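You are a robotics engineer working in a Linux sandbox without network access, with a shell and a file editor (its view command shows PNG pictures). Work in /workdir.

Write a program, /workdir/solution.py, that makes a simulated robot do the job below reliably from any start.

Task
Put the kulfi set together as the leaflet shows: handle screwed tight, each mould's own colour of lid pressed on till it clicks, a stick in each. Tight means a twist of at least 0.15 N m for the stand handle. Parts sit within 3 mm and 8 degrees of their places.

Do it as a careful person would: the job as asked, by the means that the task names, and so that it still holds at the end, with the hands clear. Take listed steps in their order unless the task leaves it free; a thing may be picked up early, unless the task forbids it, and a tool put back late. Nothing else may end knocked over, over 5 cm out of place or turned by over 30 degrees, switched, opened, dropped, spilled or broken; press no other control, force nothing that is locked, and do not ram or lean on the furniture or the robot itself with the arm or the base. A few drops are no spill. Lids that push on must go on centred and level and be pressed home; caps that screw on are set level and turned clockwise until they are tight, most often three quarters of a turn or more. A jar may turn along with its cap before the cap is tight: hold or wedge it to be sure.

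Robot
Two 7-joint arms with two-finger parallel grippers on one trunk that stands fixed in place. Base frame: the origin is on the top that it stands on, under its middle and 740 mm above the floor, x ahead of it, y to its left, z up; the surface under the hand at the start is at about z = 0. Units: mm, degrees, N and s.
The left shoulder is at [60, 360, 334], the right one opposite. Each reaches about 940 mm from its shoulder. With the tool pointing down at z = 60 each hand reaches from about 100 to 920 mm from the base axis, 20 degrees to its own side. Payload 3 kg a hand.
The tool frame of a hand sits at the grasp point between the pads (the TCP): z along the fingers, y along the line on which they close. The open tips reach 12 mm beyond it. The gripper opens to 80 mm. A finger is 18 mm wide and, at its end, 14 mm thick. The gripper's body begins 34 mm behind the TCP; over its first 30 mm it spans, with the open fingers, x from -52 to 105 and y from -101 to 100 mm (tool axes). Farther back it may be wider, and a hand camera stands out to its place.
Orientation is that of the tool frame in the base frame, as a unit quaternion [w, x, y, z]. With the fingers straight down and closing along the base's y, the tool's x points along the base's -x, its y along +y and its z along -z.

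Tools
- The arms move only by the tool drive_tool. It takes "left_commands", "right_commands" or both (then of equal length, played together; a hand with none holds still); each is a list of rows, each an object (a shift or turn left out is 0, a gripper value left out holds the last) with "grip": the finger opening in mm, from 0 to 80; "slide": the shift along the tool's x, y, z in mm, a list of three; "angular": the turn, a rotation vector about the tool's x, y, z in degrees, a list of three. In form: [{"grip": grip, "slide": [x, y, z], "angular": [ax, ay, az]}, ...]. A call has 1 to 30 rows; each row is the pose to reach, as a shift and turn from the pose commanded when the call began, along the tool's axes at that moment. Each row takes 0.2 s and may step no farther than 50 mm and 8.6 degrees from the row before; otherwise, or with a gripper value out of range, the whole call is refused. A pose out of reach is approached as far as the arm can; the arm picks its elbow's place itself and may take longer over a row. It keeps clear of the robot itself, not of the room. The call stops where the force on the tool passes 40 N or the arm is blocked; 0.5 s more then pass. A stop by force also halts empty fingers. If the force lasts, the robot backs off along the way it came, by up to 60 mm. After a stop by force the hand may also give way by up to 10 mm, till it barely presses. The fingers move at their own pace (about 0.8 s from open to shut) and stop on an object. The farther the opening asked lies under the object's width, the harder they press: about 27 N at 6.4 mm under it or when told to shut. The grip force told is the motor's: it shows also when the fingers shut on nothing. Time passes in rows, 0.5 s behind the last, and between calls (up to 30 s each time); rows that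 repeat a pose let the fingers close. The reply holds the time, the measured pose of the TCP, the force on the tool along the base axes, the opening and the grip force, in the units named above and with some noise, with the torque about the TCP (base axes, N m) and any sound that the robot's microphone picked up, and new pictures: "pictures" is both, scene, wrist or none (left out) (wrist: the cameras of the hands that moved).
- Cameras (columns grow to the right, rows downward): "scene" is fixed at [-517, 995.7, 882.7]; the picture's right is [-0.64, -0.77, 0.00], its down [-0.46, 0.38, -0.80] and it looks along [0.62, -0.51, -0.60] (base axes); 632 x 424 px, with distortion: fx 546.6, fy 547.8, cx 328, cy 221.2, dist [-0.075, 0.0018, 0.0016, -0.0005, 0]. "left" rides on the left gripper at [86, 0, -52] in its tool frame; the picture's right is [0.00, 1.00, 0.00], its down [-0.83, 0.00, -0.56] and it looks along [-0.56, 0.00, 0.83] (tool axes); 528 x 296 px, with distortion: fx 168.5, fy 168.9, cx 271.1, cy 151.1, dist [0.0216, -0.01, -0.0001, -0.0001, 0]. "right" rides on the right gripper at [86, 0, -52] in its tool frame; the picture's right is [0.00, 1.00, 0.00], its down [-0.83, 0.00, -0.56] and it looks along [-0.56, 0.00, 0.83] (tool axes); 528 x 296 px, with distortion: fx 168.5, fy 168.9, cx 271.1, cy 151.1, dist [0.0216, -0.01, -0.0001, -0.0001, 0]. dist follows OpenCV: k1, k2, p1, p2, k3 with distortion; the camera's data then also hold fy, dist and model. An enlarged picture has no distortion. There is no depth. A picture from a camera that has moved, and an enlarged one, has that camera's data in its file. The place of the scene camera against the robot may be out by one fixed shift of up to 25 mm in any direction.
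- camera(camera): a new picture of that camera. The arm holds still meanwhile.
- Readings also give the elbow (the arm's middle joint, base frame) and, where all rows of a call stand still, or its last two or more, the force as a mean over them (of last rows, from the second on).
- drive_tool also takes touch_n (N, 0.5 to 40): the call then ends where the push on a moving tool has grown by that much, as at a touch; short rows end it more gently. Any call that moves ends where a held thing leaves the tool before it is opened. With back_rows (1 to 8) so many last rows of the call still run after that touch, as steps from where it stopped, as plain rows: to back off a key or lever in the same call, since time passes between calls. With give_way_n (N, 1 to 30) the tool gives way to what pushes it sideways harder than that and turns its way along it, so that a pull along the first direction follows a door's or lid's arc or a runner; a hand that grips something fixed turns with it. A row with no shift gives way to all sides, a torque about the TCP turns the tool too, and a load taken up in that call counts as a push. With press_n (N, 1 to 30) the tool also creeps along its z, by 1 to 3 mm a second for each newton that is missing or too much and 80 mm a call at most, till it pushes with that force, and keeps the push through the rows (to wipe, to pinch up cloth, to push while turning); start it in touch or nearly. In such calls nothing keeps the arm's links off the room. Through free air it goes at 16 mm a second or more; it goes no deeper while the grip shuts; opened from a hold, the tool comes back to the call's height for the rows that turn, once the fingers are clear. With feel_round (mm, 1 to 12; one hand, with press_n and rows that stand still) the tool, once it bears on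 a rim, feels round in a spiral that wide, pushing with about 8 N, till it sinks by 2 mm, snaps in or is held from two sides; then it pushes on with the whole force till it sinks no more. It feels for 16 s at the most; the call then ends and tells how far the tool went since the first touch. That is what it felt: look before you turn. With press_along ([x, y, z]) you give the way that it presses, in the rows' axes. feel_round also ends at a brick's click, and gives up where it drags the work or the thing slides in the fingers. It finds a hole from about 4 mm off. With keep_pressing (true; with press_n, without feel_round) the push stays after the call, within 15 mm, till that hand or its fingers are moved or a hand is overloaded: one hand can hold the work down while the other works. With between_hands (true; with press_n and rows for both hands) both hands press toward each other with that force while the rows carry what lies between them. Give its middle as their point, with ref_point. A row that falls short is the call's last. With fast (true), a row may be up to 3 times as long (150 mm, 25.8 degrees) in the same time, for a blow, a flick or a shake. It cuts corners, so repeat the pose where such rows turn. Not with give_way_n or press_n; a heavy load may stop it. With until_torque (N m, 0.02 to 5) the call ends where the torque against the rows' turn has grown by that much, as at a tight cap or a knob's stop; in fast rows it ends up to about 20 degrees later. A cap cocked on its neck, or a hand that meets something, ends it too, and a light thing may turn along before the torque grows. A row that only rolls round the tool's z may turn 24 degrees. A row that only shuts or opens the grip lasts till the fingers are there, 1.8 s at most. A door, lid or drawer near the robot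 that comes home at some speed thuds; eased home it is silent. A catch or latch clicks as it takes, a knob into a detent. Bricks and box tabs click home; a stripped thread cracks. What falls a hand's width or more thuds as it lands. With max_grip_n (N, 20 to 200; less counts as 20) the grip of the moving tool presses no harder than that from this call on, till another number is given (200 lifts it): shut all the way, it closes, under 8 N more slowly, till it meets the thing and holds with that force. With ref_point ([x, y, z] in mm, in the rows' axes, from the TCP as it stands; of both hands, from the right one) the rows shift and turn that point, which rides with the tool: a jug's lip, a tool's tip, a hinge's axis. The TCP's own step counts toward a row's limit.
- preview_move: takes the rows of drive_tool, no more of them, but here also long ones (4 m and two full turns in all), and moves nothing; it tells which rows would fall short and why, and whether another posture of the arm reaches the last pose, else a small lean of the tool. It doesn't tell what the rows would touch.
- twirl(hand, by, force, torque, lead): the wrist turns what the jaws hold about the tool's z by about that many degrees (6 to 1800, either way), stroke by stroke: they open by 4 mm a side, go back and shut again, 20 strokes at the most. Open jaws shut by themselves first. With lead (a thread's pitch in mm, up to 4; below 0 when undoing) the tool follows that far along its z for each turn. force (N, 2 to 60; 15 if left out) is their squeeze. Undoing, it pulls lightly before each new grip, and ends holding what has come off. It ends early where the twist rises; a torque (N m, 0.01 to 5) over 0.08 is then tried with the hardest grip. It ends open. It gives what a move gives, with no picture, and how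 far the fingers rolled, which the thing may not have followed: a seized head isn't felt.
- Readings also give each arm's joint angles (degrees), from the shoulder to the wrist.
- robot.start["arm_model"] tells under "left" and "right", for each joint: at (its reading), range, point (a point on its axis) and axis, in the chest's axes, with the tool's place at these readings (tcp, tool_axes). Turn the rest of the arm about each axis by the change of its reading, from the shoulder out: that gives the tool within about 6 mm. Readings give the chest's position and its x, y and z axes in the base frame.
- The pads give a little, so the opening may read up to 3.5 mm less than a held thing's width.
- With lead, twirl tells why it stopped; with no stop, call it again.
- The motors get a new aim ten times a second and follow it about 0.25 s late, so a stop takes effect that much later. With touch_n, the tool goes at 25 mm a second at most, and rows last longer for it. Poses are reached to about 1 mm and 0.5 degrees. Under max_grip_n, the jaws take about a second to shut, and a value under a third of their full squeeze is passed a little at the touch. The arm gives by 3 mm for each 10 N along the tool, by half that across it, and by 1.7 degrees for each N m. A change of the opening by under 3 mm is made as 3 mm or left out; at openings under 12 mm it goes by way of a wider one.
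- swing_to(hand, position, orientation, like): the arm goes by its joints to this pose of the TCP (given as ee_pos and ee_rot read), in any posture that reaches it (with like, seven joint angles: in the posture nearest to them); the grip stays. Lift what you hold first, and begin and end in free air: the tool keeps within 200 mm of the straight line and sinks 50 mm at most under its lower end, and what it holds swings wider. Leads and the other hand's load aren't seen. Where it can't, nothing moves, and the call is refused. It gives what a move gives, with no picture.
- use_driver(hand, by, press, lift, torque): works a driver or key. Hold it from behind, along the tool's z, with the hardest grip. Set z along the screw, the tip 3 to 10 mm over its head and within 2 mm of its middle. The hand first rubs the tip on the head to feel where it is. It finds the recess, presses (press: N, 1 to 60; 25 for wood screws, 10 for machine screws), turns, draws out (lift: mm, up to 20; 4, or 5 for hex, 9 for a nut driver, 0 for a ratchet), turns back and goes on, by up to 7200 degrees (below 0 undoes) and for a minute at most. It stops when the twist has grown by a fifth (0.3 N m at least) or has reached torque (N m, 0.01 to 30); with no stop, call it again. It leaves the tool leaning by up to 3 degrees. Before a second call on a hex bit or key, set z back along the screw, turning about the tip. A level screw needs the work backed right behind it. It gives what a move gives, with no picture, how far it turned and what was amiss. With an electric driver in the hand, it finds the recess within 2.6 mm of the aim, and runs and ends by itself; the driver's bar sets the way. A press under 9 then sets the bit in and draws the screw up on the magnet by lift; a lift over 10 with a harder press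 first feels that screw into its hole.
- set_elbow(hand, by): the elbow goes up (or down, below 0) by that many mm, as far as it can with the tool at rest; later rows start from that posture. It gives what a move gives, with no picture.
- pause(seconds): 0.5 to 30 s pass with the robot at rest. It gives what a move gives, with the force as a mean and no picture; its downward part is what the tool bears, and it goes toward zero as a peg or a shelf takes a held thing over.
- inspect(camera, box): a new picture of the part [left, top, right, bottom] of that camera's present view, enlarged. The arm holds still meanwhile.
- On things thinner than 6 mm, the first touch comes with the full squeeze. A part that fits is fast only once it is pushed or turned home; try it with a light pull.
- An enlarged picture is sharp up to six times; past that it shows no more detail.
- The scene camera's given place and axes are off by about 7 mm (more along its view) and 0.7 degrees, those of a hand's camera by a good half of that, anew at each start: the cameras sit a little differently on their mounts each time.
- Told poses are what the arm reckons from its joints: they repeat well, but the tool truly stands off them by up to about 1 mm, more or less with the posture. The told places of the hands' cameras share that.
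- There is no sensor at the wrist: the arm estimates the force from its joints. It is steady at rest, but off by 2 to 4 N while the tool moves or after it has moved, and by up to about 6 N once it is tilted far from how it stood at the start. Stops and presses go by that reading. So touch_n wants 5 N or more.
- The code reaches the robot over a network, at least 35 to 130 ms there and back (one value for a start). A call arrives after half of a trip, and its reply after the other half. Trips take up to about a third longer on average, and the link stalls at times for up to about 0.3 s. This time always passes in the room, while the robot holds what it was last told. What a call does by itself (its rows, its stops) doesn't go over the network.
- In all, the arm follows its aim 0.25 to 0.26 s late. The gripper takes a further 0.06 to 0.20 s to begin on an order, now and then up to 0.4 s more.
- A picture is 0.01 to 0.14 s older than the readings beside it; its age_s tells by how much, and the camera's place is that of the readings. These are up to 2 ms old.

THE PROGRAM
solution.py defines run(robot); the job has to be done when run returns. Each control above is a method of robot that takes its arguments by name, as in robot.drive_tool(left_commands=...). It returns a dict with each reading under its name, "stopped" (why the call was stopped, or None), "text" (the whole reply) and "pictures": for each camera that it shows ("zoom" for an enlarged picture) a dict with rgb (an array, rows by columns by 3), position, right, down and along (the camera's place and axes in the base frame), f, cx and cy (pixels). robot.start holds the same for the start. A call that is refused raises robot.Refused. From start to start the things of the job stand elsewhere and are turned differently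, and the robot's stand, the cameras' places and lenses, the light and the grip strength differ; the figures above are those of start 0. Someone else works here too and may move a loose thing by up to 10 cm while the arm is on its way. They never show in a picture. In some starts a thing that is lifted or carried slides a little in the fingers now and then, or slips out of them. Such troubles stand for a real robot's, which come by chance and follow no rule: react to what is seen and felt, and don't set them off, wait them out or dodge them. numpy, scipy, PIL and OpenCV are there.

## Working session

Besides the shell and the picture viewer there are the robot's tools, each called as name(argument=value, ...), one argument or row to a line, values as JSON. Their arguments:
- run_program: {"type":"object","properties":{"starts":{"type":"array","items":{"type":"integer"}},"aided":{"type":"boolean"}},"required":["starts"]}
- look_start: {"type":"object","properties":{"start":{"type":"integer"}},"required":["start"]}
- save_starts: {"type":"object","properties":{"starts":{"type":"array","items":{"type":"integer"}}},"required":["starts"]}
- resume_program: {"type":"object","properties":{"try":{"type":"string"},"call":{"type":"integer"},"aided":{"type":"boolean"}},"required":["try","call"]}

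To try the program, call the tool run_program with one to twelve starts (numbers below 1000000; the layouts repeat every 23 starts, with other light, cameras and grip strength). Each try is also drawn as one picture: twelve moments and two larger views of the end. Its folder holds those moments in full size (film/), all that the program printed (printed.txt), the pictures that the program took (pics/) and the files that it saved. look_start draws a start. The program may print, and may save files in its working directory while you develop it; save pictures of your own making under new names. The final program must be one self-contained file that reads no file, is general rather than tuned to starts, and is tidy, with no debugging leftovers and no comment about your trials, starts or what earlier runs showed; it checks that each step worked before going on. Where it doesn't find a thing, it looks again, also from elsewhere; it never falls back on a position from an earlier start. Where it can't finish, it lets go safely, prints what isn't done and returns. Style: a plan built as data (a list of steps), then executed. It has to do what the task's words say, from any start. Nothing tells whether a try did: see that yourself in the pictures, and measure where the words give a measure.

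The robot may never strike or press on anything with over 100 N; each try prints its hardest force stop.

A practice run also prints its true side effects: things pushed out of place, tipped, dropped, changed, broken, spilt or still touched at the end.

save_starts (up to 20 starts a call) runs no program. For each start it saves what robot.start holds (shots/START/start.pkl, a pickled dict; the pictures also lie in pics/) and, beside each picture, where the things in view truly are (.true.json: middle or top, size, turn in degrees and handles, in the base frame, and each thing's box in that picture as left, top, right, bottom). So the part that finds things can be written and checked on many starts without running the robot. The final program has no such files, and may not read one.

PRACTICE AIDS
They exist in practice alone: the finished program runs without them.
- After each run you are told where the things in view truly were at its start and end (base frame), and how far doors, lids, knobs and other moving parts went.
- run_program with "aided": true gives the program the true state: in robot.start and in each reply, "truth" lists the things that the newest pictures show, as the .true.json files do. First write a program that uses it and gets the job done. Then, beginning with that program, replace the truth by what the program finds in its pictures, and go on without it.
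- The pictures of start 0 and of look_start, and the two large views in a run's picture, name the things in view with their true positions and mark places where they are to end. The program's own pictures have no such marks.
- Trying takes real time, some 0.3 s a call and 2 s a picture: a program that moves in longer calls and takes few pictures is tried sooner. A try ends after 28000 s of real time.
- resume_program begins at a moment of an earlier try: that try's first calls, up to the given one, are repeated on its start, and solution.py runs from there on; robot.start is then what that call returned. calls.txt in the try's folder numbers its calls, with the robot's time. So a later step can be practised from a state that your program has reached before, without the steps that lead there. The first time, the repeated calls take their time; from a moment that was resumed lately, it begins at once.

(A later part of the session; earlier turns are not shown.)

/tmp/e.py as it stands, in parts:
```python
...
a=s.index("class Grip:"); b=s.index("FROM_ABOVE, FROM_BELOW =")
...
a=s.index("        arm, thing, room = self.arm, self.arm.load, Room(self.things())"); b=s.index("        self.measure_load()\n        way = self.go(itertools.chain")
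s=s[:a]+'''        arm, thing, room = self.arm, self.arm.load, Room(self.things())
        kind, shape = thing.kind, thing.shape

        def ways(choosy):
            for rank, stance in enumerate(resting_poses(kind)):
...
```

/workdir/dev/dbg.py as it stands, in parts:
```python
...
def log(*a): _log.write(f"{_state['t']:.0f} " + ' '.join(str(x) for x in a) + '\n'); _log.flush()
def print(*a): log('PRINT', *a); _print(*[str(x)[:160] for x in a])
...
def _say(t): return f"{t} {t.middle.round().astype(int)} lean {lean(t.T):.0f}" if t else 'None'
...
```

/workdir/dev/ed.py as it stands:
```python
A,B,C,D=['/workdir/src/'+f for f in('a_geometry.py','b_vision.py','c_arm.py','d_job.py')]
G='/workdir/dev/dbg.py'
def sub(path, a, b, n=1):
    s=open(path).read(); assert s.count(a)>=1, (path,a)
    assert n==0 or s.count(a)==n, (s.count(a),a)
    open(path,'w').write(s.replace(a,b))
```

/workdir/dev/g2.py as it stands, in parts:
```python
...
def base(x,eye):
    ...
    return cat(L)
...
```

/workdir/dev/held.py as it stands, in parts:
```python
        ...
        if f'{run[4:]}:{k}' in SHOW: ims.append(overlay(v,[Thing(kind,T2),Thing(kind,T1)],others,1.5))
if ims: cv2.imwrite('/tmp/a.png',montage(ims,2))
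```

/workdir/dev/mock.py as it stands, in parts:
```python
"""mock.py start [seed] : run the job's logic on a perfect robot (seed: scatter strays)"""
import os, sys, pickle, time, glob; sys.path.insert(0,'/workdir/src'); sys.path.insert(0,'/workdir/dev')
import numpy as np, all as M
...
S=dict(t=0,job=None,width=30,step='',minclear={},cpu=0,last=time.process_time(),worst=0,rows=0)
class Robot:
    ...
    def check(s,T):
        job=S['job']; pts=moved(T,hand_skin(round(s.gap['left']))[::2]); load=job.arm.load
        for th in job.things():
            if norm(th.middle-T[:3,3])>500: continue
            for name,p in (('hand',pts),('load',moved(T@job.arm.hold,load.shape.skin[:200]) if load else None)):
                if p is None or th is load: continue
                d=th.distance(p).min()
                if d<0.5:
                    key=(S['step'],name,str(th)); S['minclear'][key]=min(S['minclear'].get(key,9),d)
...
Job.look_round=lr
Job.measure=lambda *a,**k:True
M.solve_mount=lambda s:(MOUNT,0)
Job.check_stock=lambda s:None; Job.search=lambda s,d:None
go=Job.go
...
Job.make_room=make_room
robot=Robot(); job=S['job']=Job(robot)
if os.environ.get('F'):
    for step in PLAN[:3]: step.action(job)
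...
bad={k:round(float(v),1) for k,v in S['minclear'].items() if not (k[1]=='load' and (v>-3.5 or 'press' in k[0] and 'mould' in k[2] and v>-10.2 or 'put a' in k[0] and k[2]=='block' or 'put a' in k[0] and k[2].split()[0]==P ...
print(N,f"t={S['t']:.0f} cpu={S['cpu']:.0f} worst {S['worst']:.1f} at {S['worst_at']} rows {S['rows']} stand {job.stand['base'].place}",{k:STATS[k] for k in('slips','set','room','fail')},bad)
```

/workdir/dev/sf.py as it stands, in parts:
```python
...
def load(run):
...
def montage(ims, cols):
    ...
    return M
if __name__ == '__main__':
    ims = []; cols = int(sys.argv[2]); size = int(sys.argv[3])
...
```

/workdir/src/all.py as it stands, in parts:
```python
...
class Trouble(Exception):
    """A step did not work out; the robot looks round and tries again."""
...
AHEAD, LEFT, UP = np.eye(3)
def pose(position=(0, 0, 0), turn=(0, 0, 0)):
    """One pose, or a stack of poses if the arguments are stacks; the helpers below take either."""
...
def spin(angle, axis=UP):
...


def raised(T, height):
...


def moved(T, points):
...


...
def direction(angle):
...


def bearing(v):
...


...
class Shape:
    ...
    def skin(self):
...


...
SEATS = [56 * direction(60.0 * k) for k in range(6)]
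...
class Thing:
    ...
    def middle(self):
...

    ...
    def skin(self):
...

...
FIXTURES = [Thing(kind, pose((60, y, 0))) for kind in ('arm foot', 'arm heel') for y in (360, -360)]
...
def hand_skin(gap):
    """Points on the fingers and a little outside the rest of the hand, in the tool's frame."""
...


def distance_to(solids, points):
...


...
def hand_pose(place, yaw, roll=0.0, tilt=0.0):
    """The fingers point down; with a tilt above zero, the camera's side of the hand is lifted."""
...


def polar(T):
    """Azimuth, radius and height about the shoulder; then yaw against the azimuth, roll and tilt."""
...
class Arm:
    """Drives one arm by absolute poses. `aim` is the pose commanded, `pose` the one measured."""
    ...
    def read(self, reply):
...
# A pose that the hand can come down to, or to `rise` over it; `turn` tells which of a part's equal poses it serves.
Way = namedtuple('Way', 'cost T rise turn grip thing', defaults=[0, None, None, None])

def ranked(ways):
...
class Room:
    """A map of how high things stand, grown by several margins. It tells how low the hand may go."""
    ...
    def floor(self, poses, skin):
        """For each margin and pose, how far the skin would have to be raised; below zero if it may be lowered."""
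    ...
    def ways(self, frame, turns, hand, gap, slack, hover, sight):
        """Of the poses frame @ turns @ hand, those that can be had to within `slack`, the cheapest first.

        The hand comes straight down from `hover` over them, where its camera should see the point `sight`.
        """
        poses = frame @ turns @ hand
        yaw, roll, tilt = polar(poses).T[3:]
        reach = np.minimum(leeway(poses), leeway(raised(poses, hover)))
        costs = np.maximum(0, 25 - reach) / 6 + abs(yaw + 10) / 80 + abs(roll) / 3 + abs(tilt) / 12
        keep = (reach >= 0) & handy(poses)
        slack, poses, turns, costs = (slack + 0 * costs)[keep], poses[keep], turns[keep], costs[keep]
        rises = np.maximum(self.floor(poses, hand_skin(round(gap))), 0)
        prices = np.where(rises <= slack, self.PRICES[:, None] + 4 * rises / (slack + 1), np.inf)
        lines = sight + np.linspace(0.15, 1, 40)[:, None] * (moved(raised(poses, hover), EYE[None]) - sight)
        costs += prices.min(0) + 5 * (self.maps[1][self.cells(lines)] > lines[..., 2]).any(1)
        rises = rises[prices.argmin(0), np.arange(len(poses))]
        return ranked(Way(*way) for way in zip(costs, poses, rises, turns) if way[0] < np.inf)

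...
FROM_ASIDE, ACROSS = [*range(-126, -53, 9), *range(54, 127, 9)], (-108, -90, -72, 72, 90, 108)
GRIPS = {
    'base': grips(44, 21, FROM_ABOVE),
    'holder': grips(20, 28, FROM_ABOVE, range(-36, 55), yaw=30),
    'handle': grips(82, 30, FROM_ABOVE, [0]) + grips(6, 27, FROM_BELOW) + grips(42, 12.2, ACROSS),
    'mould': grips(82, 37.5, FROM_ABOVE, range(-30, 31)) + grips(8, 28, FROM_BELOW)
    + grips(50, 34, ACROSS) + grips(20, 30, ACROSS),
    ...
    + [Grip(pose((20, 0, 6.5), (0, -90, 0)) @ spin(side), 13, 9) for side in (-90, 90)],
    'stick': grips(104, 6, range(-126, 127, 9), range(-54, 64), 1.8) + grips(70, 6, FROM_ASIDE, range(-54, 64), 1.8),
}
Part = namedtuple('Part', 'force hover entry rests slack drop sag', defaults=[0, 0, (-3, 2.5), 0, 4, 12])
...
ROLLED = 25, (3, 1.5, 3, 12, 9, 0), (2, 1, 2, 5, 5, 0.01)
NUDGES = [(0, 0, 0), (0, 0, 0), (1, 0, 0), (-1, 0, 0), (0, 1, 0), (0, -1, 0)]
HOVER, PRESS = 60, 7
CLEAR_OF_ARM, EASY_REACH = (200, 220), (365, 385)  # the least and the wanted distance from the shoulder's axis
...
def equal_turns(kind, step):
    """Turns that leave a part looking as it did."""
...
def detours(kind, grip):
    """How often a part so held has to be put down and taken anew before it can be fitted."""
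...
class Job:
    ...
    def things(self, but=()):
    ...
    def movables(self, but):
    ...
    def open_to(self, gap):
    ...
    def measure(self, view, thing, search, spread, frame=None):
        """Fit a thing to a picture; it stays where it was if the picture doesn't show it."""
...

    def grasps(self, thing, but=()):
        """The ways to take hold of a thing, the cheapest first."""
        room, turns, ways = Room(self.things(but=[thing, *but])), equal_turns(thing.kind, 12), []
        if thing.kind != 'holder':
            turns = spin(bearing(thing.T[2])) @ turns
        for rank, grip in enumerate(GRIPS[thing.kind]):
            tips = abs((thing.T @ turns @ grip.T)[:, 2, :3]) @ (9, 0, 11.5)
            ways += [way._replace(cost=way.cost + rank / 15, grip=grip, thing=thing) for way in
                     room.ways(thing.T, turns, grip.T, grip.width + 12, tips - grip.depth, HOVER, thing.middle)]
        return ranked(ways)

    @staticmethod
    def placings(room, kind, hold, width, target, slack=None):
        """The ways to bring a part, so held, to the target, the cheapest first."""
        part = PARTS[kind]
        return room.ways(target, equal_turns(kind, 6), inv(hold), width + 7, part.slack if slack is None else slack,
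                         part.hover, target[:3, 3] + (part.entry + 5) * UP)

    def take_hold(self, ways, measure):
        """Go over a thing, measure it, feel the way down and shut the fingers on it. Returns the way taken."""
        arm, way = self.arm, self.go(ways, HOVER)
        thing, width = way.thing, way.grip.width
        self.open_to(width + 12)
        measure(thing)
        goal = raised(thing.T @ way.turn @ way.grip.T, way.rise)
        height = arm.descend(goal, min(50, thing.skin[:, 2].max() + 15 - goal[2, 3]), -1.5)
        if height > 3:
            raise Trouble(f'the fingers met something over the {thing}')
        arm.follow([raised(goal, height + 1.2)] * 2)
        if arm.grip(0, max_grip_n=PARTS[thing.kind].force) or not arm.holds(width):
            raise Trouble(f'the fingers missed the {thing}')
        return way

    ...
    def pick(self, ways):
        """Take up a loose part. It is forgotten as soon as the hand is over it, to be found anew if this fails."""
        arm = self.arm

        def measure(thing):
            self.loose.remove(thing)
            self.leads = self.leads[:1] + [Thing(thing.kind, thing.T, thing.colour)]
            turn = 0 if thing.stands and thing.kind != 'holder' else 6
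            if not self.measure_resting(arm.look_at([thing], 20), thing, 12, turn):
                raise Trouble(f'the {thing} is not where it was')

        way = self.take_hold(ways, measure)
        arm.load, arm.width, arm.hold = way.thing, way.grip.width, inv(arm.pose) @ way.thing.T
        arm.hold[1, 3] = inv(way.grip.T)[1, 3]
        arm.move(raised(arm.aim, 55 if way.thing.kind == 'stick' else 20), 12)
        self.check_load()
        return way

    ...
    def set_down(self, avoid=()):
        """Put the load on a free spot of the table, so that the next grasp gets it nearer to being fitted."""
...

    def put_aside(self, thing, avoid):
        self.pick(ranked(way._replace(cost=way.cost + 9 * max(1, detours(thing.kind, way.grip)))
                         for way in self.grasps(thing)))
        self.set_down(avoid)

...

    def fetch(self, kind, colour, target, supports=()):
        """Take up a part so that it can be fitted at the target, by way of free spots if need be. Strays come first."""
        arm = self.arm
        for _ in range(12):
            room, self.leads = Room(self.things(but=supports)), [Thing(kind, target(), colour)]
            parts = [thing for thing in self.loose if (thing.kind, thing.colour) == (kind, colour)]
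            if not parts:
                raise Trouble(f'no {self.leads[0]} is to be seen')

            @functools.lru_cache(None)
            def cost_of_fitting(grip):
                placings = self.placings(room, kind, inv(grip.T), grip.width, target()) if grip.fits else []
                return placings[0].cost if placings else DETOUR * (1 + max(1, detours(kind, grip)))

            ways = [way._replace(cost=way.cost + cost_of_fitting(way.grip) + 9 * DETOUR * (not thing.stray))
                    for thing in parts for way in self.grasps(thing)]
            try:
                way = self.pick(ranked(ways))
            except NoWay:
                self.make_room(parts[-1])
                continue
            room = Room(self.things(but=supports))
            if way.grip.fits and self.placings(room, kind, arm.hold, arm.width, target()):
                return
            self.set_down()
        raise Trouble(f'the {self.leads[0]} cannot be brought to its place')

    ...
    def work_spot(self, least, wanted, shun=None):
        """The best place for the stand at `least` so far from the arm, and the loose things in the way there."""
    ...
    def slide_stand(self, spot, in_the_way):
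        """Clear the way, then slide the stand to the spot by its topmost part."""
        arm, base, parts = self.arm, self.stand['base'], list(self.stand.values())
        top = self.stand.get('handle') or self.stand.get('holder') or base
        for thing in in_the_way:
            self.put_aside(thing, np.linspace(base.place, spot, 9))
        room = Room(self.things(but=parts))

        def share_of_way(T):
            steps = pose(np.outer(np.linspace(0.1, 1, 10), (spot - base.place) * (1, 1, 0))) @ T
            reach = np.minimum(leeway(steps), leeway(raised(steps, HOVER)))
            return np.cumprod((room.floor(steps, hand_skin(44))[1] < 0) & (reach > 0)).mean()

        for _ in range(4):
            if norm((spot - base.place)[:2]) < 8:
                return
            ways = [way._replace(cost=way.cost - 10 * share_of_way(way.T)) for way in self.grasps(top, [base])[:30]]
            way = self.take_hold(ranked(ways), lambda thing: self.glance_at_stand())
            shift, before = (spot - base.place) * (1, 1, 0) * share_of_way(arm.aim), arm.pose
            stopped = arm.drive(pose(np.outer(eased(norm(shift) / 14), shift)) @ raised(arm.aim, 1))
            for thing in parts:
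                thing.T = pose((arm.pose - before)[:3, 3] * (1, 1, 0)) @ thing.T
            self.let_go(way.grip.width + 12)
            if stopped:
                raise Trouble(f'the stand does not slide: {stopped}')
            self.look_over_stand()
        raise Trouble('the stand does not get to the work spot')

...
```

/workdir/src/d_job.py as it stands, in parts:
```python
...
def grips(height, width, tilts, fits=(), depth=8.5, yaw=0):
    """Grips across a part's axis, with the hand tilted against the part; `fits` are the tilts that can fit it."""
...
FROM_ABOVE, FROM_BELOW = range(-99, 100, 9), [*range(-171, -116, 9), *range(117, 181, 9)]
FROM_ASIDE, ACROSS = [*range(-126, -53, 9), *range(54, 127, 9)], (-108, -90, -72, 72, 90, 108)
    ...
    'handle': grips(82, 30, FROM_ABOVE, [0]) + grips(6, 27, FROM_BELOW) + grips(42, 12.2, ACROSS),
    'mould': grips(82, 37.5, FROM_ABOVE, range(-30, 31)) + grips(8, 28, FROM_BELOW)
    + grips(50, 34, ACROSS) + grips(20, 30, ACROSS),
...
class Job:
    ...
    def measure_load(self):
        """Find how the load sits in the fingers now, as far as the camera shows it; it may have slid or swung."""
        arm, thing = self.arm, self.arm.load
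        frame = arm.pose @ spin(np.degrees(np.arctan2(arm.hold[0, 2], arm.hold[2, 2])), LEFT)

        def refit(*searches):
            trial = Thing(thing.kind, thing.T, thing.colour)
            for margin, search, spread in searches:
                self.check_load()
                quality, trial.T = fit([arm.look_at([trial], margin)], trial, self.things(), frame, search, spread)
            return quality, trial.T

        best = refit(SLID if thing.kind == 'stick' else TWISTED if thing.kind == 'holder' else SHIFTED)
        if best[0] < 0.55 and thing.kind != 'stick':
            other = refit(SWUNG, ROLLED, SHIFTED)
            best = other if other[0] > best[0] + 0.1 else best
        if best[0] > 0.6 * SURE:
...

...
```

```bash
cd /workdir && sed -i "s/grips(82, 37.5/grips(80, 37.5/" src/d_job.py && dev/build && python3 - <<'EOF'
m='/workdir/dev/mock.py'; s=open(m).read()
s=s.replace("robot=Robot(); job=S['job']=Job(robot)\n","""ss=Job.slide_stand
def slide(s,*a):
    S['sliding']=True; STATS['slide']+=1
    try: ss(s,*a)
    finally: S['sliding']=False
Job.slide_stand=slide
robot=Robot(); job=S['job']=Job(robot)
""",1).replace("if norm(th.middle-T[:3,3])>500: continue","if norm(th.middle-T[:3,3])>400 or S.get('sliding') and th in job.stand.values(): continue").replace("'room','fail')","'room','slide','fail')")
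open(m,'w').write(s)
EOF
time P=0.45 dev/mockall 2 5 1 3 19 6 9
```

```text
1676 src/all.py
FAIL 5 2 put a stick in lid 4 | the stick cannot be taken | stick [183. 194.   3.] stance 1 head 137 r=207 near [('block', 12), ('arm foot', 50)]
5 t=2255 cpu=124 worst 4.5 at calibrate the camera rows 6916 stand [402. 540.   0.] {'slips': 19, 'set': 12, 'room': 5, 'slide': 5, 'fail': 1} {}
1 t=1489 cpu=78 worst 4.4 at calibrate the camera rows 4595 stand [414. 450.   0.] {'slips': 9, 'set': 5, 'room': 1, 'slide': 2, 'fail': 0} {('press a yellow lid on mould 3', 'hand', 'yellow mould'): -5.9, ('press a yellow lid on mould 3', 'hand', 'yellow lid'): -2.6}
FAIL 3 2 start the handle on its stud | there is no way there | handle [104. 771.  14.] stance 1 head -81 r=413 near [('mould', 58), ('mould', 87)]
3 t=2087 cpu=116 worst 4.0 at calibrate the camera rows 6485 stand [408. 480.   0.] {'slips': 15, 'set': 13, 'room': 0, 'slide': 2, 'fail': 1} {('press a green lid on mould 2', 'hand', 'green mould'): -10.3, ('press a green lid on mould 2', 'hand', 'green lid'): -4.5, ('press a green lid on mould 5', 'hand', 'green mould'): -10.5, ('press a green lid on mould 5', 'hand', 'green lid'): -5.1, ('press a yellow lid on mould 6', 'hand', 'yellow mould'): -10.4, ('press a yellow lid on mould 6', 'hand'
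19 t=1415 cpu=82 worst 4.0 at calibrate the camera rows 4341 stand [366. 126.   0.] {'slips': 8, 'set': 5, 'room': 0, 'slide': 1, 'fail': 0} {}
FAIL 6 2 stand a green mould in seat 5 | there is no way there | pink mould [493. 354.  16.] stance 1 head 179 r=433 near [('leaflet', 45), ('holder', 66)]
FAIL 6 2 stand a yellow mould in seat 6 | the yellow mould cannot be brought to its place | green mould [413. 350.  42.] stance 0 head -37 r=353 near [('holder', 62), ('base', 66)]
GIVE UP 6 2 stand a yellow mould in seat 6 the yellow mould cannot be brought to its place
9 t=1982 cpu=111 worst 4.6 at calibrate the camera rows 6127 stand [396. 552.   0.] {'slips': 14, 'set': 11, 'room': 2, 'slide': 4, 'fail': 0} {}
real	7m40.502s
user	14m22.477s
sys	0m7.061s
```

```bash
cd /workdir && export OMP_NUM_THREADS=1 P=0.45; (timeout 200 python3 -u dev/mock.py 3 2 v > /tmp/o1 2>&1 &  timeout 200 python3 -u dev/mock.py 6 2 v > /tmp/o2 2>&1; wait); f(){ grep -v "320\. .*cost 0.0" $1 | tr -s ' ' | sed 's/ rise 0.0//; s/\. / /g' | cut -c1-140; }; f /tmp/o1 | awk '/start the handle/{p=1} /FAIL/{exit} p' | head -24; f /tmp/o1 | awk '/on mould 2/{p=1} /on mould 3/{exit} p' | head -20; f /tmp/o2 | awk '/seat 4/{p=1} p' | head -44
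```

```text
start the handle on its stud
 go [ 80 292 82 40 0 18.] cost 223.0 1 t=189
 go [ 85 398 83 -12 0 18.] cost 1.5 None t=205
 set down handle [ 96 756 44.] 0
 go [ 85 398 82 -15 -0 -0.] cost 0.8 0 t=215
 slip handle [236 858 14.] stance 1 head -132 r=528 near [('mould', 66), ('mould', 156)]
 go [ 19 364 159 0 0 -0.] cost 0.1 None t=256
 go [ 72 493 15 -24 0 1.] cost 63.2 2 t=260
 go [ 76 549 16 -123 0 1.] cost 1.5 None t=278
 set down handle [222 864 14.] 89
 go [ 76 549 15 57 -0 35.] cost 44.3 rise 0.5 1 t=293
 go [ 85 396 82 -42 0 -54.] cost 4.9 None t=309
 set down handle [ 96 756 44.] 0
 go [ 85 398 82 -6 0 -0.] cost 0.8 0 t=320
 slip handle [104 771 14.] stance 1 head -81 r=413 near [('mould', 58), ('mould', 87)]
 go [ 19 364 159 0 0 -0.] cost 0.1 None t=360
 go [ 84 415 14 15 0 19.] cost 65.1 rise 0.5 2 t=364
 at [ 84 415 36 15 0 19.] load handle 0 ways
 trouble there is no way there
 at [ 84 415 51 15 0 19.] load handle 0 ways
 trouble there is no way there
press a green lid on mould 2
 go [-38 404 25 -10 0 -0.] cost 184.3 0 t=1201
 slip green lid [490 435 22.] stance 1 head -23 r=436 near [('base', 6), ('holder', 6)]
 go [ 19 364 159 0 0 -0.] cost 5.1 None t=1245
 go [ 9 443 22 -32 -0 27.] cost 66.9 2 t=1249
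 go [ -9 379 23 -29 -0 27.] cost 2.5 None t=1265
 set down green lid [429 306 22.] 90
 go [ -9 379 22 -29 12 54.] cost 56.5 rise 5.1 1 t=1276
 go [-10 369 17 30 0 -36.] cost 7.0 rise 4.6 None t=1292
 set down green lid [429 297 10.] 0
 go [-10 374 25 -34 -0 -0.] cost 4.6 0 t=1304
 go [ 11 383 107 -33 -0 0.] cost 4.3 None t=1317
 go [ 11 382 93 57 2 -12.] cost 6.4 None t=1322
stand a pink mould in seat 4
 go [ 30 219 80 -6 0 27.] cost 194.2 0 t=707
 slip pink mould [337 359 16.] stance 1 head -146 r=277 near [('mould', 29), ('holder', 74)]
 go [-26 382 159 0 0 -0.] cost 5.1 None t=748
 at [-26 382 159 0 0 -0.] load None 0 ways
 make room pink mould
 go [ 14 294 80 -2 0 9.] cost 11.0 0 t=752
 go [ 23 399 81 -12 0 9.] cost 0.8 None t=768
 set down green mould [429 513 42.] 0
 go [ 2 296 15 31 0 22.] cost 67.3 rise 0.4 2 t=778
 go [ 3 372 16 -28 -6 22.] cost 9.7 rise 2.1 None t=795
 set down pink mould [411 387 16.] 86
 go [ 8 320 19 -34 12 -32.] cost 55.5 rise 4.6 1 t=806
 slip pink mould [493 354 16.] stance 1 head 179 r=433 near [('leaflet', 45), ('holder', 66)]
 go [-26 382 159 0 0 -0.] cost 5.1 None t=851
 go [ -1 395 19 1 -12 -23.] cost 51.4 rise 4.2 1 t=855
 go [ 1 381 80 59 0 63.] cost 8.7 rise 1.4 None t=872
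 set down pink mould [438 360 42.] 0
 go [ 0 378 80 -16 -0 -9.] cost 6.8 0 t=885
 go [-18 395 87 -58 -0 -9.] cost 5.3 None t=898
stand a green mould in seat 5
 go [ 23 399 80 -9 0 -9.] cost 9.5 0 t=915
 go [-20 342 87 11 0 -9.] cost 8.0 None t=929
 at [-20 342 172 11 0 -9.] load green mould 0 ways
 trouble there is no way there
 go [ -0 379 81 -50 1 -29.] cost 3.3 None t=940
 set down green mould [438 360 42.] 0
 go [-26 382 159 0 0 -0.] cost 5.1 None t=975
 go [ 0 378 80 -13 0 -9.] cost 9.5 0 t=978
 go [-20 342 87 8 0 -9.] cost 8.1 None t=992
 at [-20 342 172 8 0 -9.] load green mould 0 ways
 trouble there is no way there
FAIL 6 2 stand a green mould in seat 5 | there is no way there | pink mould [493 354 16.] stance 1 head 179 r=433 near [('leaflet', 45), ('h
 go [-26 382 159 0 0 -0.] cost 5.1 None t=1022
 go [ 8 336 80 -84 0 -9.] cost 10.4 0 t=1026
 slip green mould [413 350 42.] stance 0 head -37 r=353 near [('holder', 62), ('base', 66)]
 go [-26 382 159 0 0 -0.] cost 5.1 None t=1070
 go [ -2 353 80 -47 0 -9.] cost 10.0 0 t=1073
 go [-20 342 87 8 -0 -9.] cost 8.0 None t=1087
stand a yellow mould in seat 6
 go [ 63 208 80 -15 0 36.] cost 224.1 1 t=1104
 go [ 65 399 81 -12 0 36.] cost 3.0 None t=1120
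 set down yellow mould [231 720 42.] 0
 go [ 65 399 80 -12 0 -0.] cost 40.8 0 t=1130
```

```bash
cd /workdir && python3 - <<'EOF'
import sys; sys.path.insert(0,'/workdir/dev')
from ed import *
sub('/workdir/dev/mock.py',"Job.measure=lambda *a,**k:True\n","Job.measure=lambda *a,**k:True\nM.fit=lambda v,t,*a:(1.0,t.T)\n")
sub(D,"best = other if other[0] > best[0] + 0.1 else best","best = other if other[0] > max(best[0] + 0.1, 0.4) else best")
EOF
dev/build; export OMP_NUM_THREADS=1 P=0.45; (timeout 200 python3 -u dev/mock.py 3 2 v > /tmp/o1 2>&1 &  timeout 200 python3 -u dev/mock.py 6 2 v > /tmp/o2 2>&1; wait); grep -h "FAIL\|GIVE\|cpu=" /tmp/o1 /tmp/o2 | cut -c1-300;  f(){ grep -v "320\. .*cost 0.0" $1 | tr -s ' ' | sed 's/ rise 0.0//; s/\. / /g' | cut -c1-140; }; f /tmp/o2 | awk '/seat 1/{p=1} /mould 1/{exit} p' | grep -A2 "stand a" | head -24
```

```text
1676 src/all.py
FAIL 3 2 stand a yellow mould in seat 6 | the yellow mould cannot be brought to its place | green mould [270. 610.  16.] stance 1 head -179 r=327 near [('mould', 31), ('arm foot', 190)]
GIVE UP 3 2 stand a yellow mould in seat 6 the yellow mould cannot be brought to its place
FAIL 6 2 stand a yellow mould in seat 6 | the yellow mould cannot be brought to its place | pink mould [493. 354.  16.] stance 1 head 179 r=433 near [('leaflet', 45), ('holder', 66)]
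GIVE UP 6 2 stand a yellow mould in seat 6 the yellow mould cannot be brought to its place
stand a pink mould in seat 1
 go [ 43 287 80 -7 0 27.] cost 187.3 0 t=443
 slip pink mould [324 305 16.] stance 1 head -114 r=269 near [('holder', 29), ('base', 32)]
--
stand a green mould in seat 2
 go [ 32 368 80 -8 0 9.] cost 186.6 0 t=628
 go [-30 434 87 12 0 9.] cost 5.0 None t=644
stand a yellow mould in seat 3
 go [ 53 419 80 -5 0 9.] cost 187.3 0 t=660
 go [-23 438 87 65 0 9.] cost 5.7 None t=676
stand a pink mould in seat 4
 go [ 30 219 80 -6 0 27.] cost 194.2 0 t=690
 slip pink mould [337 359 16.] stance 1 head -146 r=277 near [('mould', 29), ('holder', 74)]
--
stand a green mould in seat 5
 go [ 23 399 80 -8 0 -9.] cost 9.5 0 t=892
 go [-20 342 87 7 0 -9.] cost 8.1 None t=907
stand a yellow mould in seat 6
 go [ 63 208 80 -15 0 36.] cost 224.1 1 t=922
 go [ 65 399 81 -12 0 36.] cost 3.0 None t=936
--
FAIL 6 2 stand a yellow mould in seat 6 | the yellow mould cannot be brought to its place | pink mould [493 354 16.] stance 1 head 179 r=433
 go [-26 382 159 0 0 -0.] cost 5.1 None t=1501
 go [ 65 399 80 -12 0 -0.] cost 40.8 0 t=1507
```

```bash
cd /workdir && cat > /tmp/t.py <<'EOF'
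import sys; sys.path.insert(0,'/workdir/src')
from all import *
for R in (365,440):
  for h in (80,84):
    out=[]
    for az in range(0,360,20):
        H=pose((60+R,360,44),(0,0,az)); st=[Thing('holder',H),Thing('handle',raised(H,22))]+[Thing('mould',H@pose(SEATS[k]-38*UP)) for k in range(1,6)]
        room=Room(FIXTURES+st); tg=H@pose(SEATS[0]-38*UP); res=[]
        for t in range(-45,55,9):
            p=Job.placings(room,'mould',inv(hand_pose(h*UP,0,0,t)),37.5,tg)
            if p: res.append((round(p[0].cost),t))
        out.append(f"{az}:{min(res) if res else '-'}x{len(res)}".replace(' ',''))
    print(R,h,' '.join(out))
EOF
python3 /tmp/t.py
```

```text
365 80 0:(14,-45)x2 20:(12,-27)x6 40:(12,36)x2 60:(12,-27)x3 80:(12,-27)x4 100:(12,36)x4 120:(12,27)x5 140:(12,27)x6 160:(12,-27)x5 180:(14,-45)x4 200:-x0 220:(13,36)x1 240:(12,27)x5 260:(11,27)x5 280:(12,-27)x5 300:(12,27)x6 320:(12,27)x4 340:(12,27)x5
365 84 0:(11,18)x7 20:(11,18)x9 40:(11,-18)x6 60:(11,-18)x7 80:(11,-18)x8 100:(11,18)x9 120:(11,18)x9 140:(12,-27)x8 160:(12,-27)x7 180:(14,-45)x5 200:(12,27)x3 220:(11,18)x4 240:(11,18)x6 260:(11,18)x7 280:(11,-18)x8 300:(11,18)x8 320:(11,18)x9 340:(11,18)x9
440 80 0:(14,-45)x2 20:(12,-27)x6 40:(12,36)x2 60:(12,-27)x3 80:(12,-36)x4 100:(11,-27)x5 120:(12,27)x5 140:(12,-36)x6 160:(12,-27)x6 180:(13,-36)x6 200:(12,-36)x3 220:(12,-36)x4 240:(11,-27)x6 260:(11,27)x6 280:(12,-27)x5 300:(12,-27)x6 320:(12,27)x4 340:(12,27)x5
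440 84 0:(11,18)x7 20:(11,18)x9 40:(11,-18)x6 60:(11,-18)x7 80:(11,-18)x8 100:(11,-27)x9 120:(11,-27)x9 140:(11,-18)x9 160:(11,-18)x9 180:(11,-18)x9 200:(11,-18)x7 220:(11,-18)x8 240:(11,-27)x9 260:(11,-18)x9 280:(11,-18)x8 300:(11,18)x8 320:(11,18)x9 340:(11,18)x9
```

```bash
cd /workdir && python3 - <<'EOF'
import sys; sys.path.insert(0,'/workdir/dev')
from ed import *
sub(D,"""grips(80, 37.5, FROM_ABOVE, range(-30, 31)) + grips(8, 28, FROM_BELOW)
    + grips(50, 34, ACROSS) + grips(20, 30, ACROSS),""","""grips(80, 37.5, range(-27, 28, 9), range(-27, 28)) + grips(84, 37.5, FROM_ABOVE, range(-36, 37))
    + grips(8, 28, FROM_BELOW) + grips(50, 34, ACROSS) + grips(20, 30, ACROSS),""")
EOF
dev/build; sed -i 's/^cd \/workdir; s=/cd \/workdir; s=/' dev/mockall; nohup sh -c 'P=0.45 dev/mockall 3 3 6 2 10 11 0 14 19 21 22 4' > /tmp/m3.txt 2>&1 &
sleep 570; cat /tmp/m3.txt; grep -h "FAIL\|GIVE\|cpu=" /tmp/mock_{3,6,2,10,11,0}.txt | cut -c1-330
```

```text
1676 src/all.py
FAIL 3 3 stand a yellow mould in seat 6 | the yellow mould cannot be taken | yellow mould [523. 465.  16.] stance 1 head -61 r=474 near [('base', 8), ('holder', 15)]
3 t=1989 cpu=81 worst 4.1 at calibrate the camera rows 6243 stand [408. 708.   0.] {'slips': 14, 'set': 11, 'room': 4, 'slide': 4, 'fail': 1} {}
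6 t=1703 cpu=65 worst 4.0 at calibrate the camera rows 5297 stand [420. 282.   0.] {'slips': 11, 'set': 9, 'room': 3, 'slide': 4, 'fail': 0} {}
FAIL 2 3 put a stick in lid 4 | the stick cannot be taken | stick [-4. 67.  3.] stance 1 head 4 r=300 near [('pole', 14), ('stick', 26)]
FAIL 2 3 put a stick in lid 6 | the stick cannot be taken | stick [629. 399.   3.] stance 1 head 48 r=571 near [('holder', 51), ('base', 59)]
2 t=2077 cpu=91 worst 4.1 at calibrate the camera rows 6520 stand [450. 366.   0.] {'slips': 16, 'set': 11, 'room': 8, 'slide': 2, 'fail': 2} {}
FAIL 10 3 put a stick in lid 5 | the stick cannot be taken | stick [-73. 168.   3.] stance 1 head -103 r=234 near [('block', 10), ('arm heel', 46)]
10 t=2121 cpu=94 worst 4.5 at calibrate the camera rows 6646 stand [384. 150.   0.] {'slips': 16, 'set': 11, 'room': 7, 'slide': 4, 'fail': 1} {}
FAIL 11 3 put a stick in lid 6 | the stick cannot be taken | stick [-57. 177.   3.] stance 1 head -103 r=217 near [('block', 1), ('arm heel', 36)]
11 t=1832 cpu=76 worst 4.4 at calibrate the camera rows 5783 stand [444. 330.   0.] {'slips': 13, 'set': 9, 'room': 2, 'slide': 1, 'fail': 1} {}
FAIL 0 3 put a stick in lid 5 | the stick cannot be taken | stick [213. 264.   3.] stance 1 head -93 r=180 near [('stick', 38), ('block', 54)]
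FAIL 0 3 put a stick in lid 6 | the stick cannot be taken | stick [213. 264.   3.] stance 1 head -93 r=180 near [('stick', 38), ('block', 54)]
0 t=1999 cpu=89 worst 4.1 at calibrate the camera rows 6230 stand [426. 408.   0.] {'slips': 15, 'set': 11, 'room': 9, 'slide': 2, 'fail': 2} {}
```

```bash
cd /workdir && sleep 200; cat /tmp/m3.txt | grep -v "^[0-9]* t=" | tail -5 | cut -c1-250; grep "cpu=" /tmp/m3.txt | cut -d'{' -f2- | cut -c1-200 | tail -5; cat > dev/plan.py <<'EOF'
"""plan.py pickles... : top view of the failure states"""
import sys, pickle; sys.path.insert(0,'/workdir/dev')
from sf import *
COL=dict(pink=(200,120,255),green=(60,160,60),yellow=(0,200,230),white=(170,170,170),black=(0,0,0),wood=(60,110,160))
def draw(things,c,mark=(),half=260,extra=()):
    im=np.full((2*half,2*half,3),255,np.uint8)
    def put(p,col):
        u=(half-(p[:,1]-c[1])).astype(int); v=(half-(p[:,0]-c[0])).astype(int); k=(u>=0)&(u<2*half-1)&(v>=0)&(v<2*half-1)
        for a in(0,1):
            for b in (0,1): im[v[k]+a,u[k]+b]=col
    for t in sorted(things,key=lambda t:t.middle[2]): s=t.skin; put(s[s[:,2]<170],(0,0,255) if t in mark else COL.get(t.colour,(220,200,200)))
    for p in extra: put(p,(255,120,0))
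    return im
if __name__=='__main__':
    ims=[]
    for f in sys.argv[1:]:
        st=pickle.load(open(f,'rb')); things=FIXTURES+[st[0],st[1],*st[2].values(),*st[3]]; s=[t for t in st[3] if t.stray and not t.stands]
        im=draw(things,s[-1].middle if s else st[2]['base'].place,s,half=190); cv2.putText(im,f[10:-4],(3,14),0,0.5,(0,0,0),1); im[-1]=im[:,-1]=0; ims.append(im)
    cv2.imwrite('/tmp/a.png',montage(ims,4))
EOF
python3 dev/plan.py /tmp/fail_*_3_*.pkl /tmp/fail_5_2_1.pkl /tmp/fail_19_1_1.pkl
```

```text
FAIL 11 3 put a stick in lid 6 | the stick cannot be taken | stick [-57. 177.   3.] stance 1 head -103 r=217 near [('block', 1), ('arm heel', 36)]
FAIL 0 3 put a stick in lid 5 | the stick cannot be taken | stick [213. 264.   3.] stance 1 head -93 r=180 near [('stick', 38), ('block', 54)]
FAIL 0 3 put a stick in lid 6 | the stick cannot be taken | stick [213. 264.   3.] stance 1 head -93 r=180 near [('stick', 38), ('block', 54)]
FAIL 21 3 put a stick in lid 6 | the stick cannot be taken | stick [236. -95.   3.] stance 1 head 134 r=488 near [('block', 54), ('stick', 87)]
FAIL 22 3 put a stick in lid 6 | the stick cannot be taken | stick [529. 403.   3.] stance 1 head -139 r=471 near [('leaflet', 14), ('holder', 40)]
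'slips': 13, 'set': 11, 'room': 5, 'slide': 2, 'fail': 0} {}
'slips': 8, 'set': 2, 'room': 1, 'slide': 2, 'fail': 0} {}
'slips': 14, 'set': 8, 'room': 3, 'slide': 2, 'fail': 1} {}
'slips': 15, 'set': 8, 'room': 4, 'slide': 4, 'fail': 1} {('press a yellow lid on mould 3', 'hand', 'yellow lid'): -0.2}
'slips': 11, 'set': 9, 'room': 1, 'slide': 2, 'fail': 0} {}
```

View /tmp/a.png

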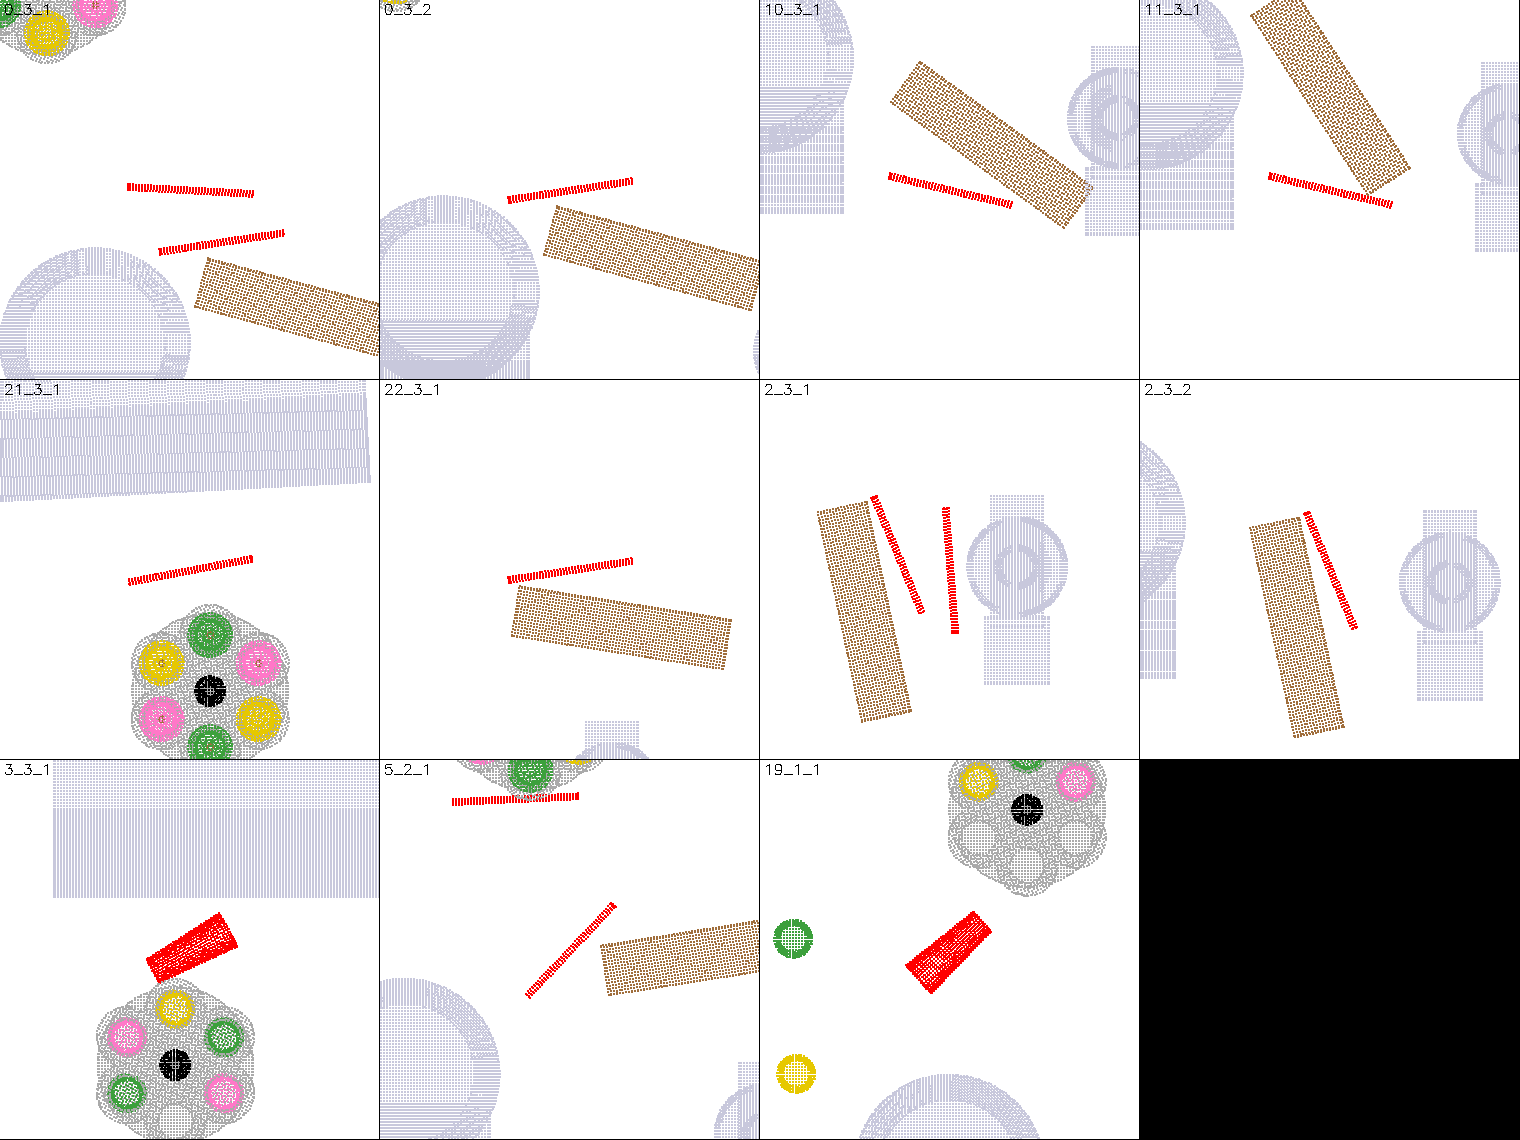

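```bash
cd /workdir && cat > /tmp/t.py <<'EOF'
import sys, pickle, glob; sys.path.insert(0,'/workdir/src')
from all import *
import all as M
np.set_printoptions(precision=0, suppress=True, linewidth=220)
def jobof(f):
    st=pickle.load(open(f,'rb')); job=Job.__new__(Job); job.leaflet,job.block,job.stand,job.loose=st[:4]; return job,st
job,st=jobof('/tmp/fail_22_3_1.pkl')
th=[t for t in job.loose if t.stray][-1]; print(th.middle,th.heading,[(str(t),t.middle,t.stray) for t in job.loose],polar(st[6]))
w=job.grasps(th); print(len(w),len(job.grasps(th,[job.block])))
for x in job.grasps(th,[job.block])[:6]:
    room=Room(job.things(but=[th])); print(polar(x.T),x.cost,x.rise,room.floor(x.T[None],hand_skin(18)).ravel().round(1).tolist())
EOF
python3 /tmp/t.py
```

```text
[222.  42.   3.] -81.3222661282854 [('stick', array([222.,  42.,   3.]), True)] [ 29. 388. 164.   0.   0.  -0.]
0 31
[-65. 397.   3. -16.  -0.  -0.] 3.8988130909141496 9.5 [20.5, 23.5, 35.599998474121094, 65.5]
[-65. 397.   3. -16.  -0.  -9.] 4.611316740496192 10.711574 [22.100000381469727, 25.100000381469727, 37.5, 66.69999694824219]
[-65. 397.   3. -16.  -0.   9.] 4.773494150143589 10.797863 [19.399999618530273, 23.899999618530273, 35.20000076293945, 66.80000305175781]
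[-65. 397.   3. -16.  -0. -18.] 5.30902271183627 11.6101465 [27.5, 30.5, 39.20000076293945, 67.5999984741211]
[-65. 397.   3. -16.  -0.  18.] 5.628468455371658 11.780601 [18.700000762939453, 24.700000762939453, 36.5, 67.80000305175781]
[-63. 364.   3. -18.  -0.  -0.] 5.851089671393945 9.5 [49.0, 52.0, 56.5, 65.5]
```

```bash
cd /workdir && cat > /tmp/e.py <<'EOF'
import sys; sys.path.insert(0,'/workdir/dev')
from ed import *
sub(C,'''Way = namedtuple('Way', 'cost T rise turn grip thing', defaults=[0, None, None, None])''','''Way = namedtuple('Way', 'cost T rise turn gap grip thing', defaults=[0, None, None, None, None])''')
sub(C,"return ranked(Way(*way) for way in","return ranked(Way(*way, gap) for way in")
s=open(D).read()
a=s.index("    def grasps(self"); b=s.index("    @staticmethod\n    def placings")
s=s[:a]+'''    def grasps(self, thing, but=(), skews=(0,)):
        """The ways to take hold of a thing, the cheapest first. Fingers that shut on it askew turn it their way."""
        others, turns, ways = self.things(but=[thing, *but]), equal_turns(thing.kind, 12), []
        room = Room(others)
        if thing.kind != 'holder':
            turns = spin(bearing(thing.T[2])) @ turns
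        for skew, (rank, grip) in itertools.product(skews, enumerate(GRIPS[thing.kind])):
            poses = thing.T @ turns @ grip.T
            pivots = inv(thing.T) @ pose(poses[:, :3, 3])
            gap = (grip.width + 18 * abs(direction(skew)[1])) / direction(skew)[0] + 12
            slack = abs(poses[:, 2, :3]) @ (9, 0, 11.5) - grip.depth
            for way in room.ways(thing.T, pivots @ spin(skew) @ inv(pivots) @ turns, grip.T, gap, slack, HOVER,
                                 thing.middle) if gap < 80 else ():
                if not skew or distance_to(others, moved(thing.T @ way.turn, thing.shape.skin[:80])).min() > 0:
                    ways.append(way._replace(cost=way.cost + rank / 15 + abs(skew) / 9, grip=grip, thing=thing))
        return ranked(ways)

'''+s[b:]
a=s.index("    def put_aside(self"); b=s.index("    def fetch(self")
s=s[:a]+'''    def put_aside(self, ways, avoid=()):
        self.pick(ranked(way._replace(cost=way.cost + 9 * max(1, detours(way.thing.kind, way.grip))) for way in ways))
        self.set_down(avoid)

    def make_room(self, thing):
        """Move away a loose part that keeps the hand from a thing, or the stand; failing that, take it askew."""
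        groups = [[other] for other in self.movables(but=thing)]
        if thing.skin[:, 2].min() < 3:
            groups.append(list(self.stand.values()))
        groups = sorted(groups, key=lambda group: distance_to(group, thing.middle))[:5]
        for skews, enough in (((0,), len(self.grasps(thing)) + 4), (SKEWS, 1)):
            for count in range(len(groups) + 1):
                ways = self.grasps(thing, sum(groups[:count], []), skews)
                if len(ways) < enough:
                    continue
                if not count:
                    return self.put_aside(ways)
                if groups[count - 1][0] in self.loose:
                    return self.put_aside(self.grasps(groups[count - 1][0]), [thing.middle])
                return self.slide_stand(*self.work_spot(*EASY_REACH, shun=thing))
        raise Trouble(f'the {thing} cannot be taken')

'''+s[b:]
open(D,'w').write(s)
sub(D,"self.put_aside(thing, np.linspace(base.place, spot, 9))","self.put_aside(self.grasps(thing), np.linspace(base.place, spot, 9))")
sub(D,"        self.open_to(width + 12)\n        measure(thing)","        self.open_to(way.gap)\n        measure(thing)")
sub(D,"inv(arm.pose) @ way.thing.T\n","inv(arm.pose) @ way.thing.T @ way.turn\n")
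sub(D,"NUDGES = [","SKEWS = (-65, -45, -25, 25, 45, 65)\nNUDGES = [")
sub(D,"grips(70, 6, FROM_ASIDE, range(-54, 64), 1.8),","grips(70, 6, FROM_ASIDE, range(-54, 64), 1.8)\n    + grips(119, 6, ACROSS, depth=1.8),")
EOF
python3 /tmp/e.py; dev/build; cat > /tmp/t.py <<'EOF'
import sys, pickle, glob, time; sys.path.insert(0,'/workdir/src')
from all import *
np.set_printoptions(precision=0, suppress=True, linewidth=220)
for f in sorted(glob.glob('/tmp/fail_*_3_*.pkl'))+['/tmp/fail_5_2_1.pkl','/tmp/fail_19_1_1.pkl']:
    st=pickle.load(open(f,'rb')); job=Job.__new__(Job); job.leaflet,job.block,job.stand,job.loose=st[:4]
    for th in [t for t in job.loose if t.stray and not t.stands]:
        t0=time.time(); w=job.grasps(th,(),SKEWS); dt=time.time()-t0; S=list(job.stand.values())
        print(f[10:-4],th.kind,len(job.grasps(th)),len(job.grasps(th,S)),'skew',len(w),len(job.grasps(th,S,SKEWS)),f'{dt:.1f}s',w and (round(w[0].cost),round(w[0].gap),polar(w[0].T)))
EOF
python3 /tmp/t.py
```

```text
1687 src/all.py
0_3_1 stick 0 0 skew 0 0 0.5s []
0_3_1 stick 0 0 skew 7 7 0.3s (17, 38, array([-34., 184.,   3., -14.,  -0.,  36.]))
0_3_2 stick 0 0 skew 0 0 0.2s []
10_3_1 stick 1 19 skew 9 149 0.3s (16, 27, array([ -64.,  314.,    3., -159.,    0.,   36.]))
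10_3_1 stick 0 0 skew 0 0 0.3s []
11_3_1 stick 0 0 skew 0 0 0.3s []
21_3_1 stick 0 5 skew 1 177 0.5s (23, 38, array([-22., 491.,   3., -12.,   0.,  27.]))
22_3_1 stick 1 1 skew 0 0 0.6s []
2_3_1 stick 0 75 skew 0 329 0.5s []
2_3_1 stick 0 0 skew 0 0 0.3s []
2_3_1 stick 0 0 skew 0 0 0.4s []
2_3_2 stick 0 0 skew 0 0 0.3s []
3_3_1 mould 0 1 skew 0 10 0.2s []
5_2_1 stick 0 70 skew 6 294 0.5s (20, 27, array([-29., 475.,   3.,  12.,  -0.,  27.]))
5_2_1 stick 0 26 skew 0 211 0.4s []
5_2_1 stick 0 0 skew 4 5 0.3s (17, 38, array([-52., 248.,   3.,  53.,   0.,  27.]))
19_1_1 mould 0 3 skew 0 13 0.1s []
```

```bash
cd /workdir && cat > dev/sc_drop.py <<'EOF'
DROP = dict(holder=0.3, handle=0.7, mould=0.5, lid=0.6, stick=0.6)
def SCENARIO(plan):
    state = dict(left=None, rng=None)
    drive, pick = Arm.drive, Job.pick
    def new_pick(job, ways):
        if state['rng'] is None: state['rng'] = np.random.default_rng(int(job.robot.start['pictures']['left']['rgb'].sum()))
        way = pick(job, ways)
        first = not way.thing.stray
        state['left'] = int(state['rng'].integers(1, 62)) if first and state['rng'].random() < DROP[way.thing.kind] else None
        return way
    def new_drive(arm, path, **options):
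        if arm.load and state['left'] is not None:
            if len(path) > state['left']:
                if state['left']: drive(arm, path[:state['left']], **options)
                state['left'] = None
                log('DROP', _say(arm.load)); arm.grip(min(80, arm.gap + 5)); raise Trouble('dropped')
            state['left'] -= len(path)
        return drive(arm, path, **options)
    Arm.drive, Job.pick = new_drive, new_pick
    return plan
EOF
dev/build 99 dev/sc_drop.py
```

```text
1687 src/all.py
```

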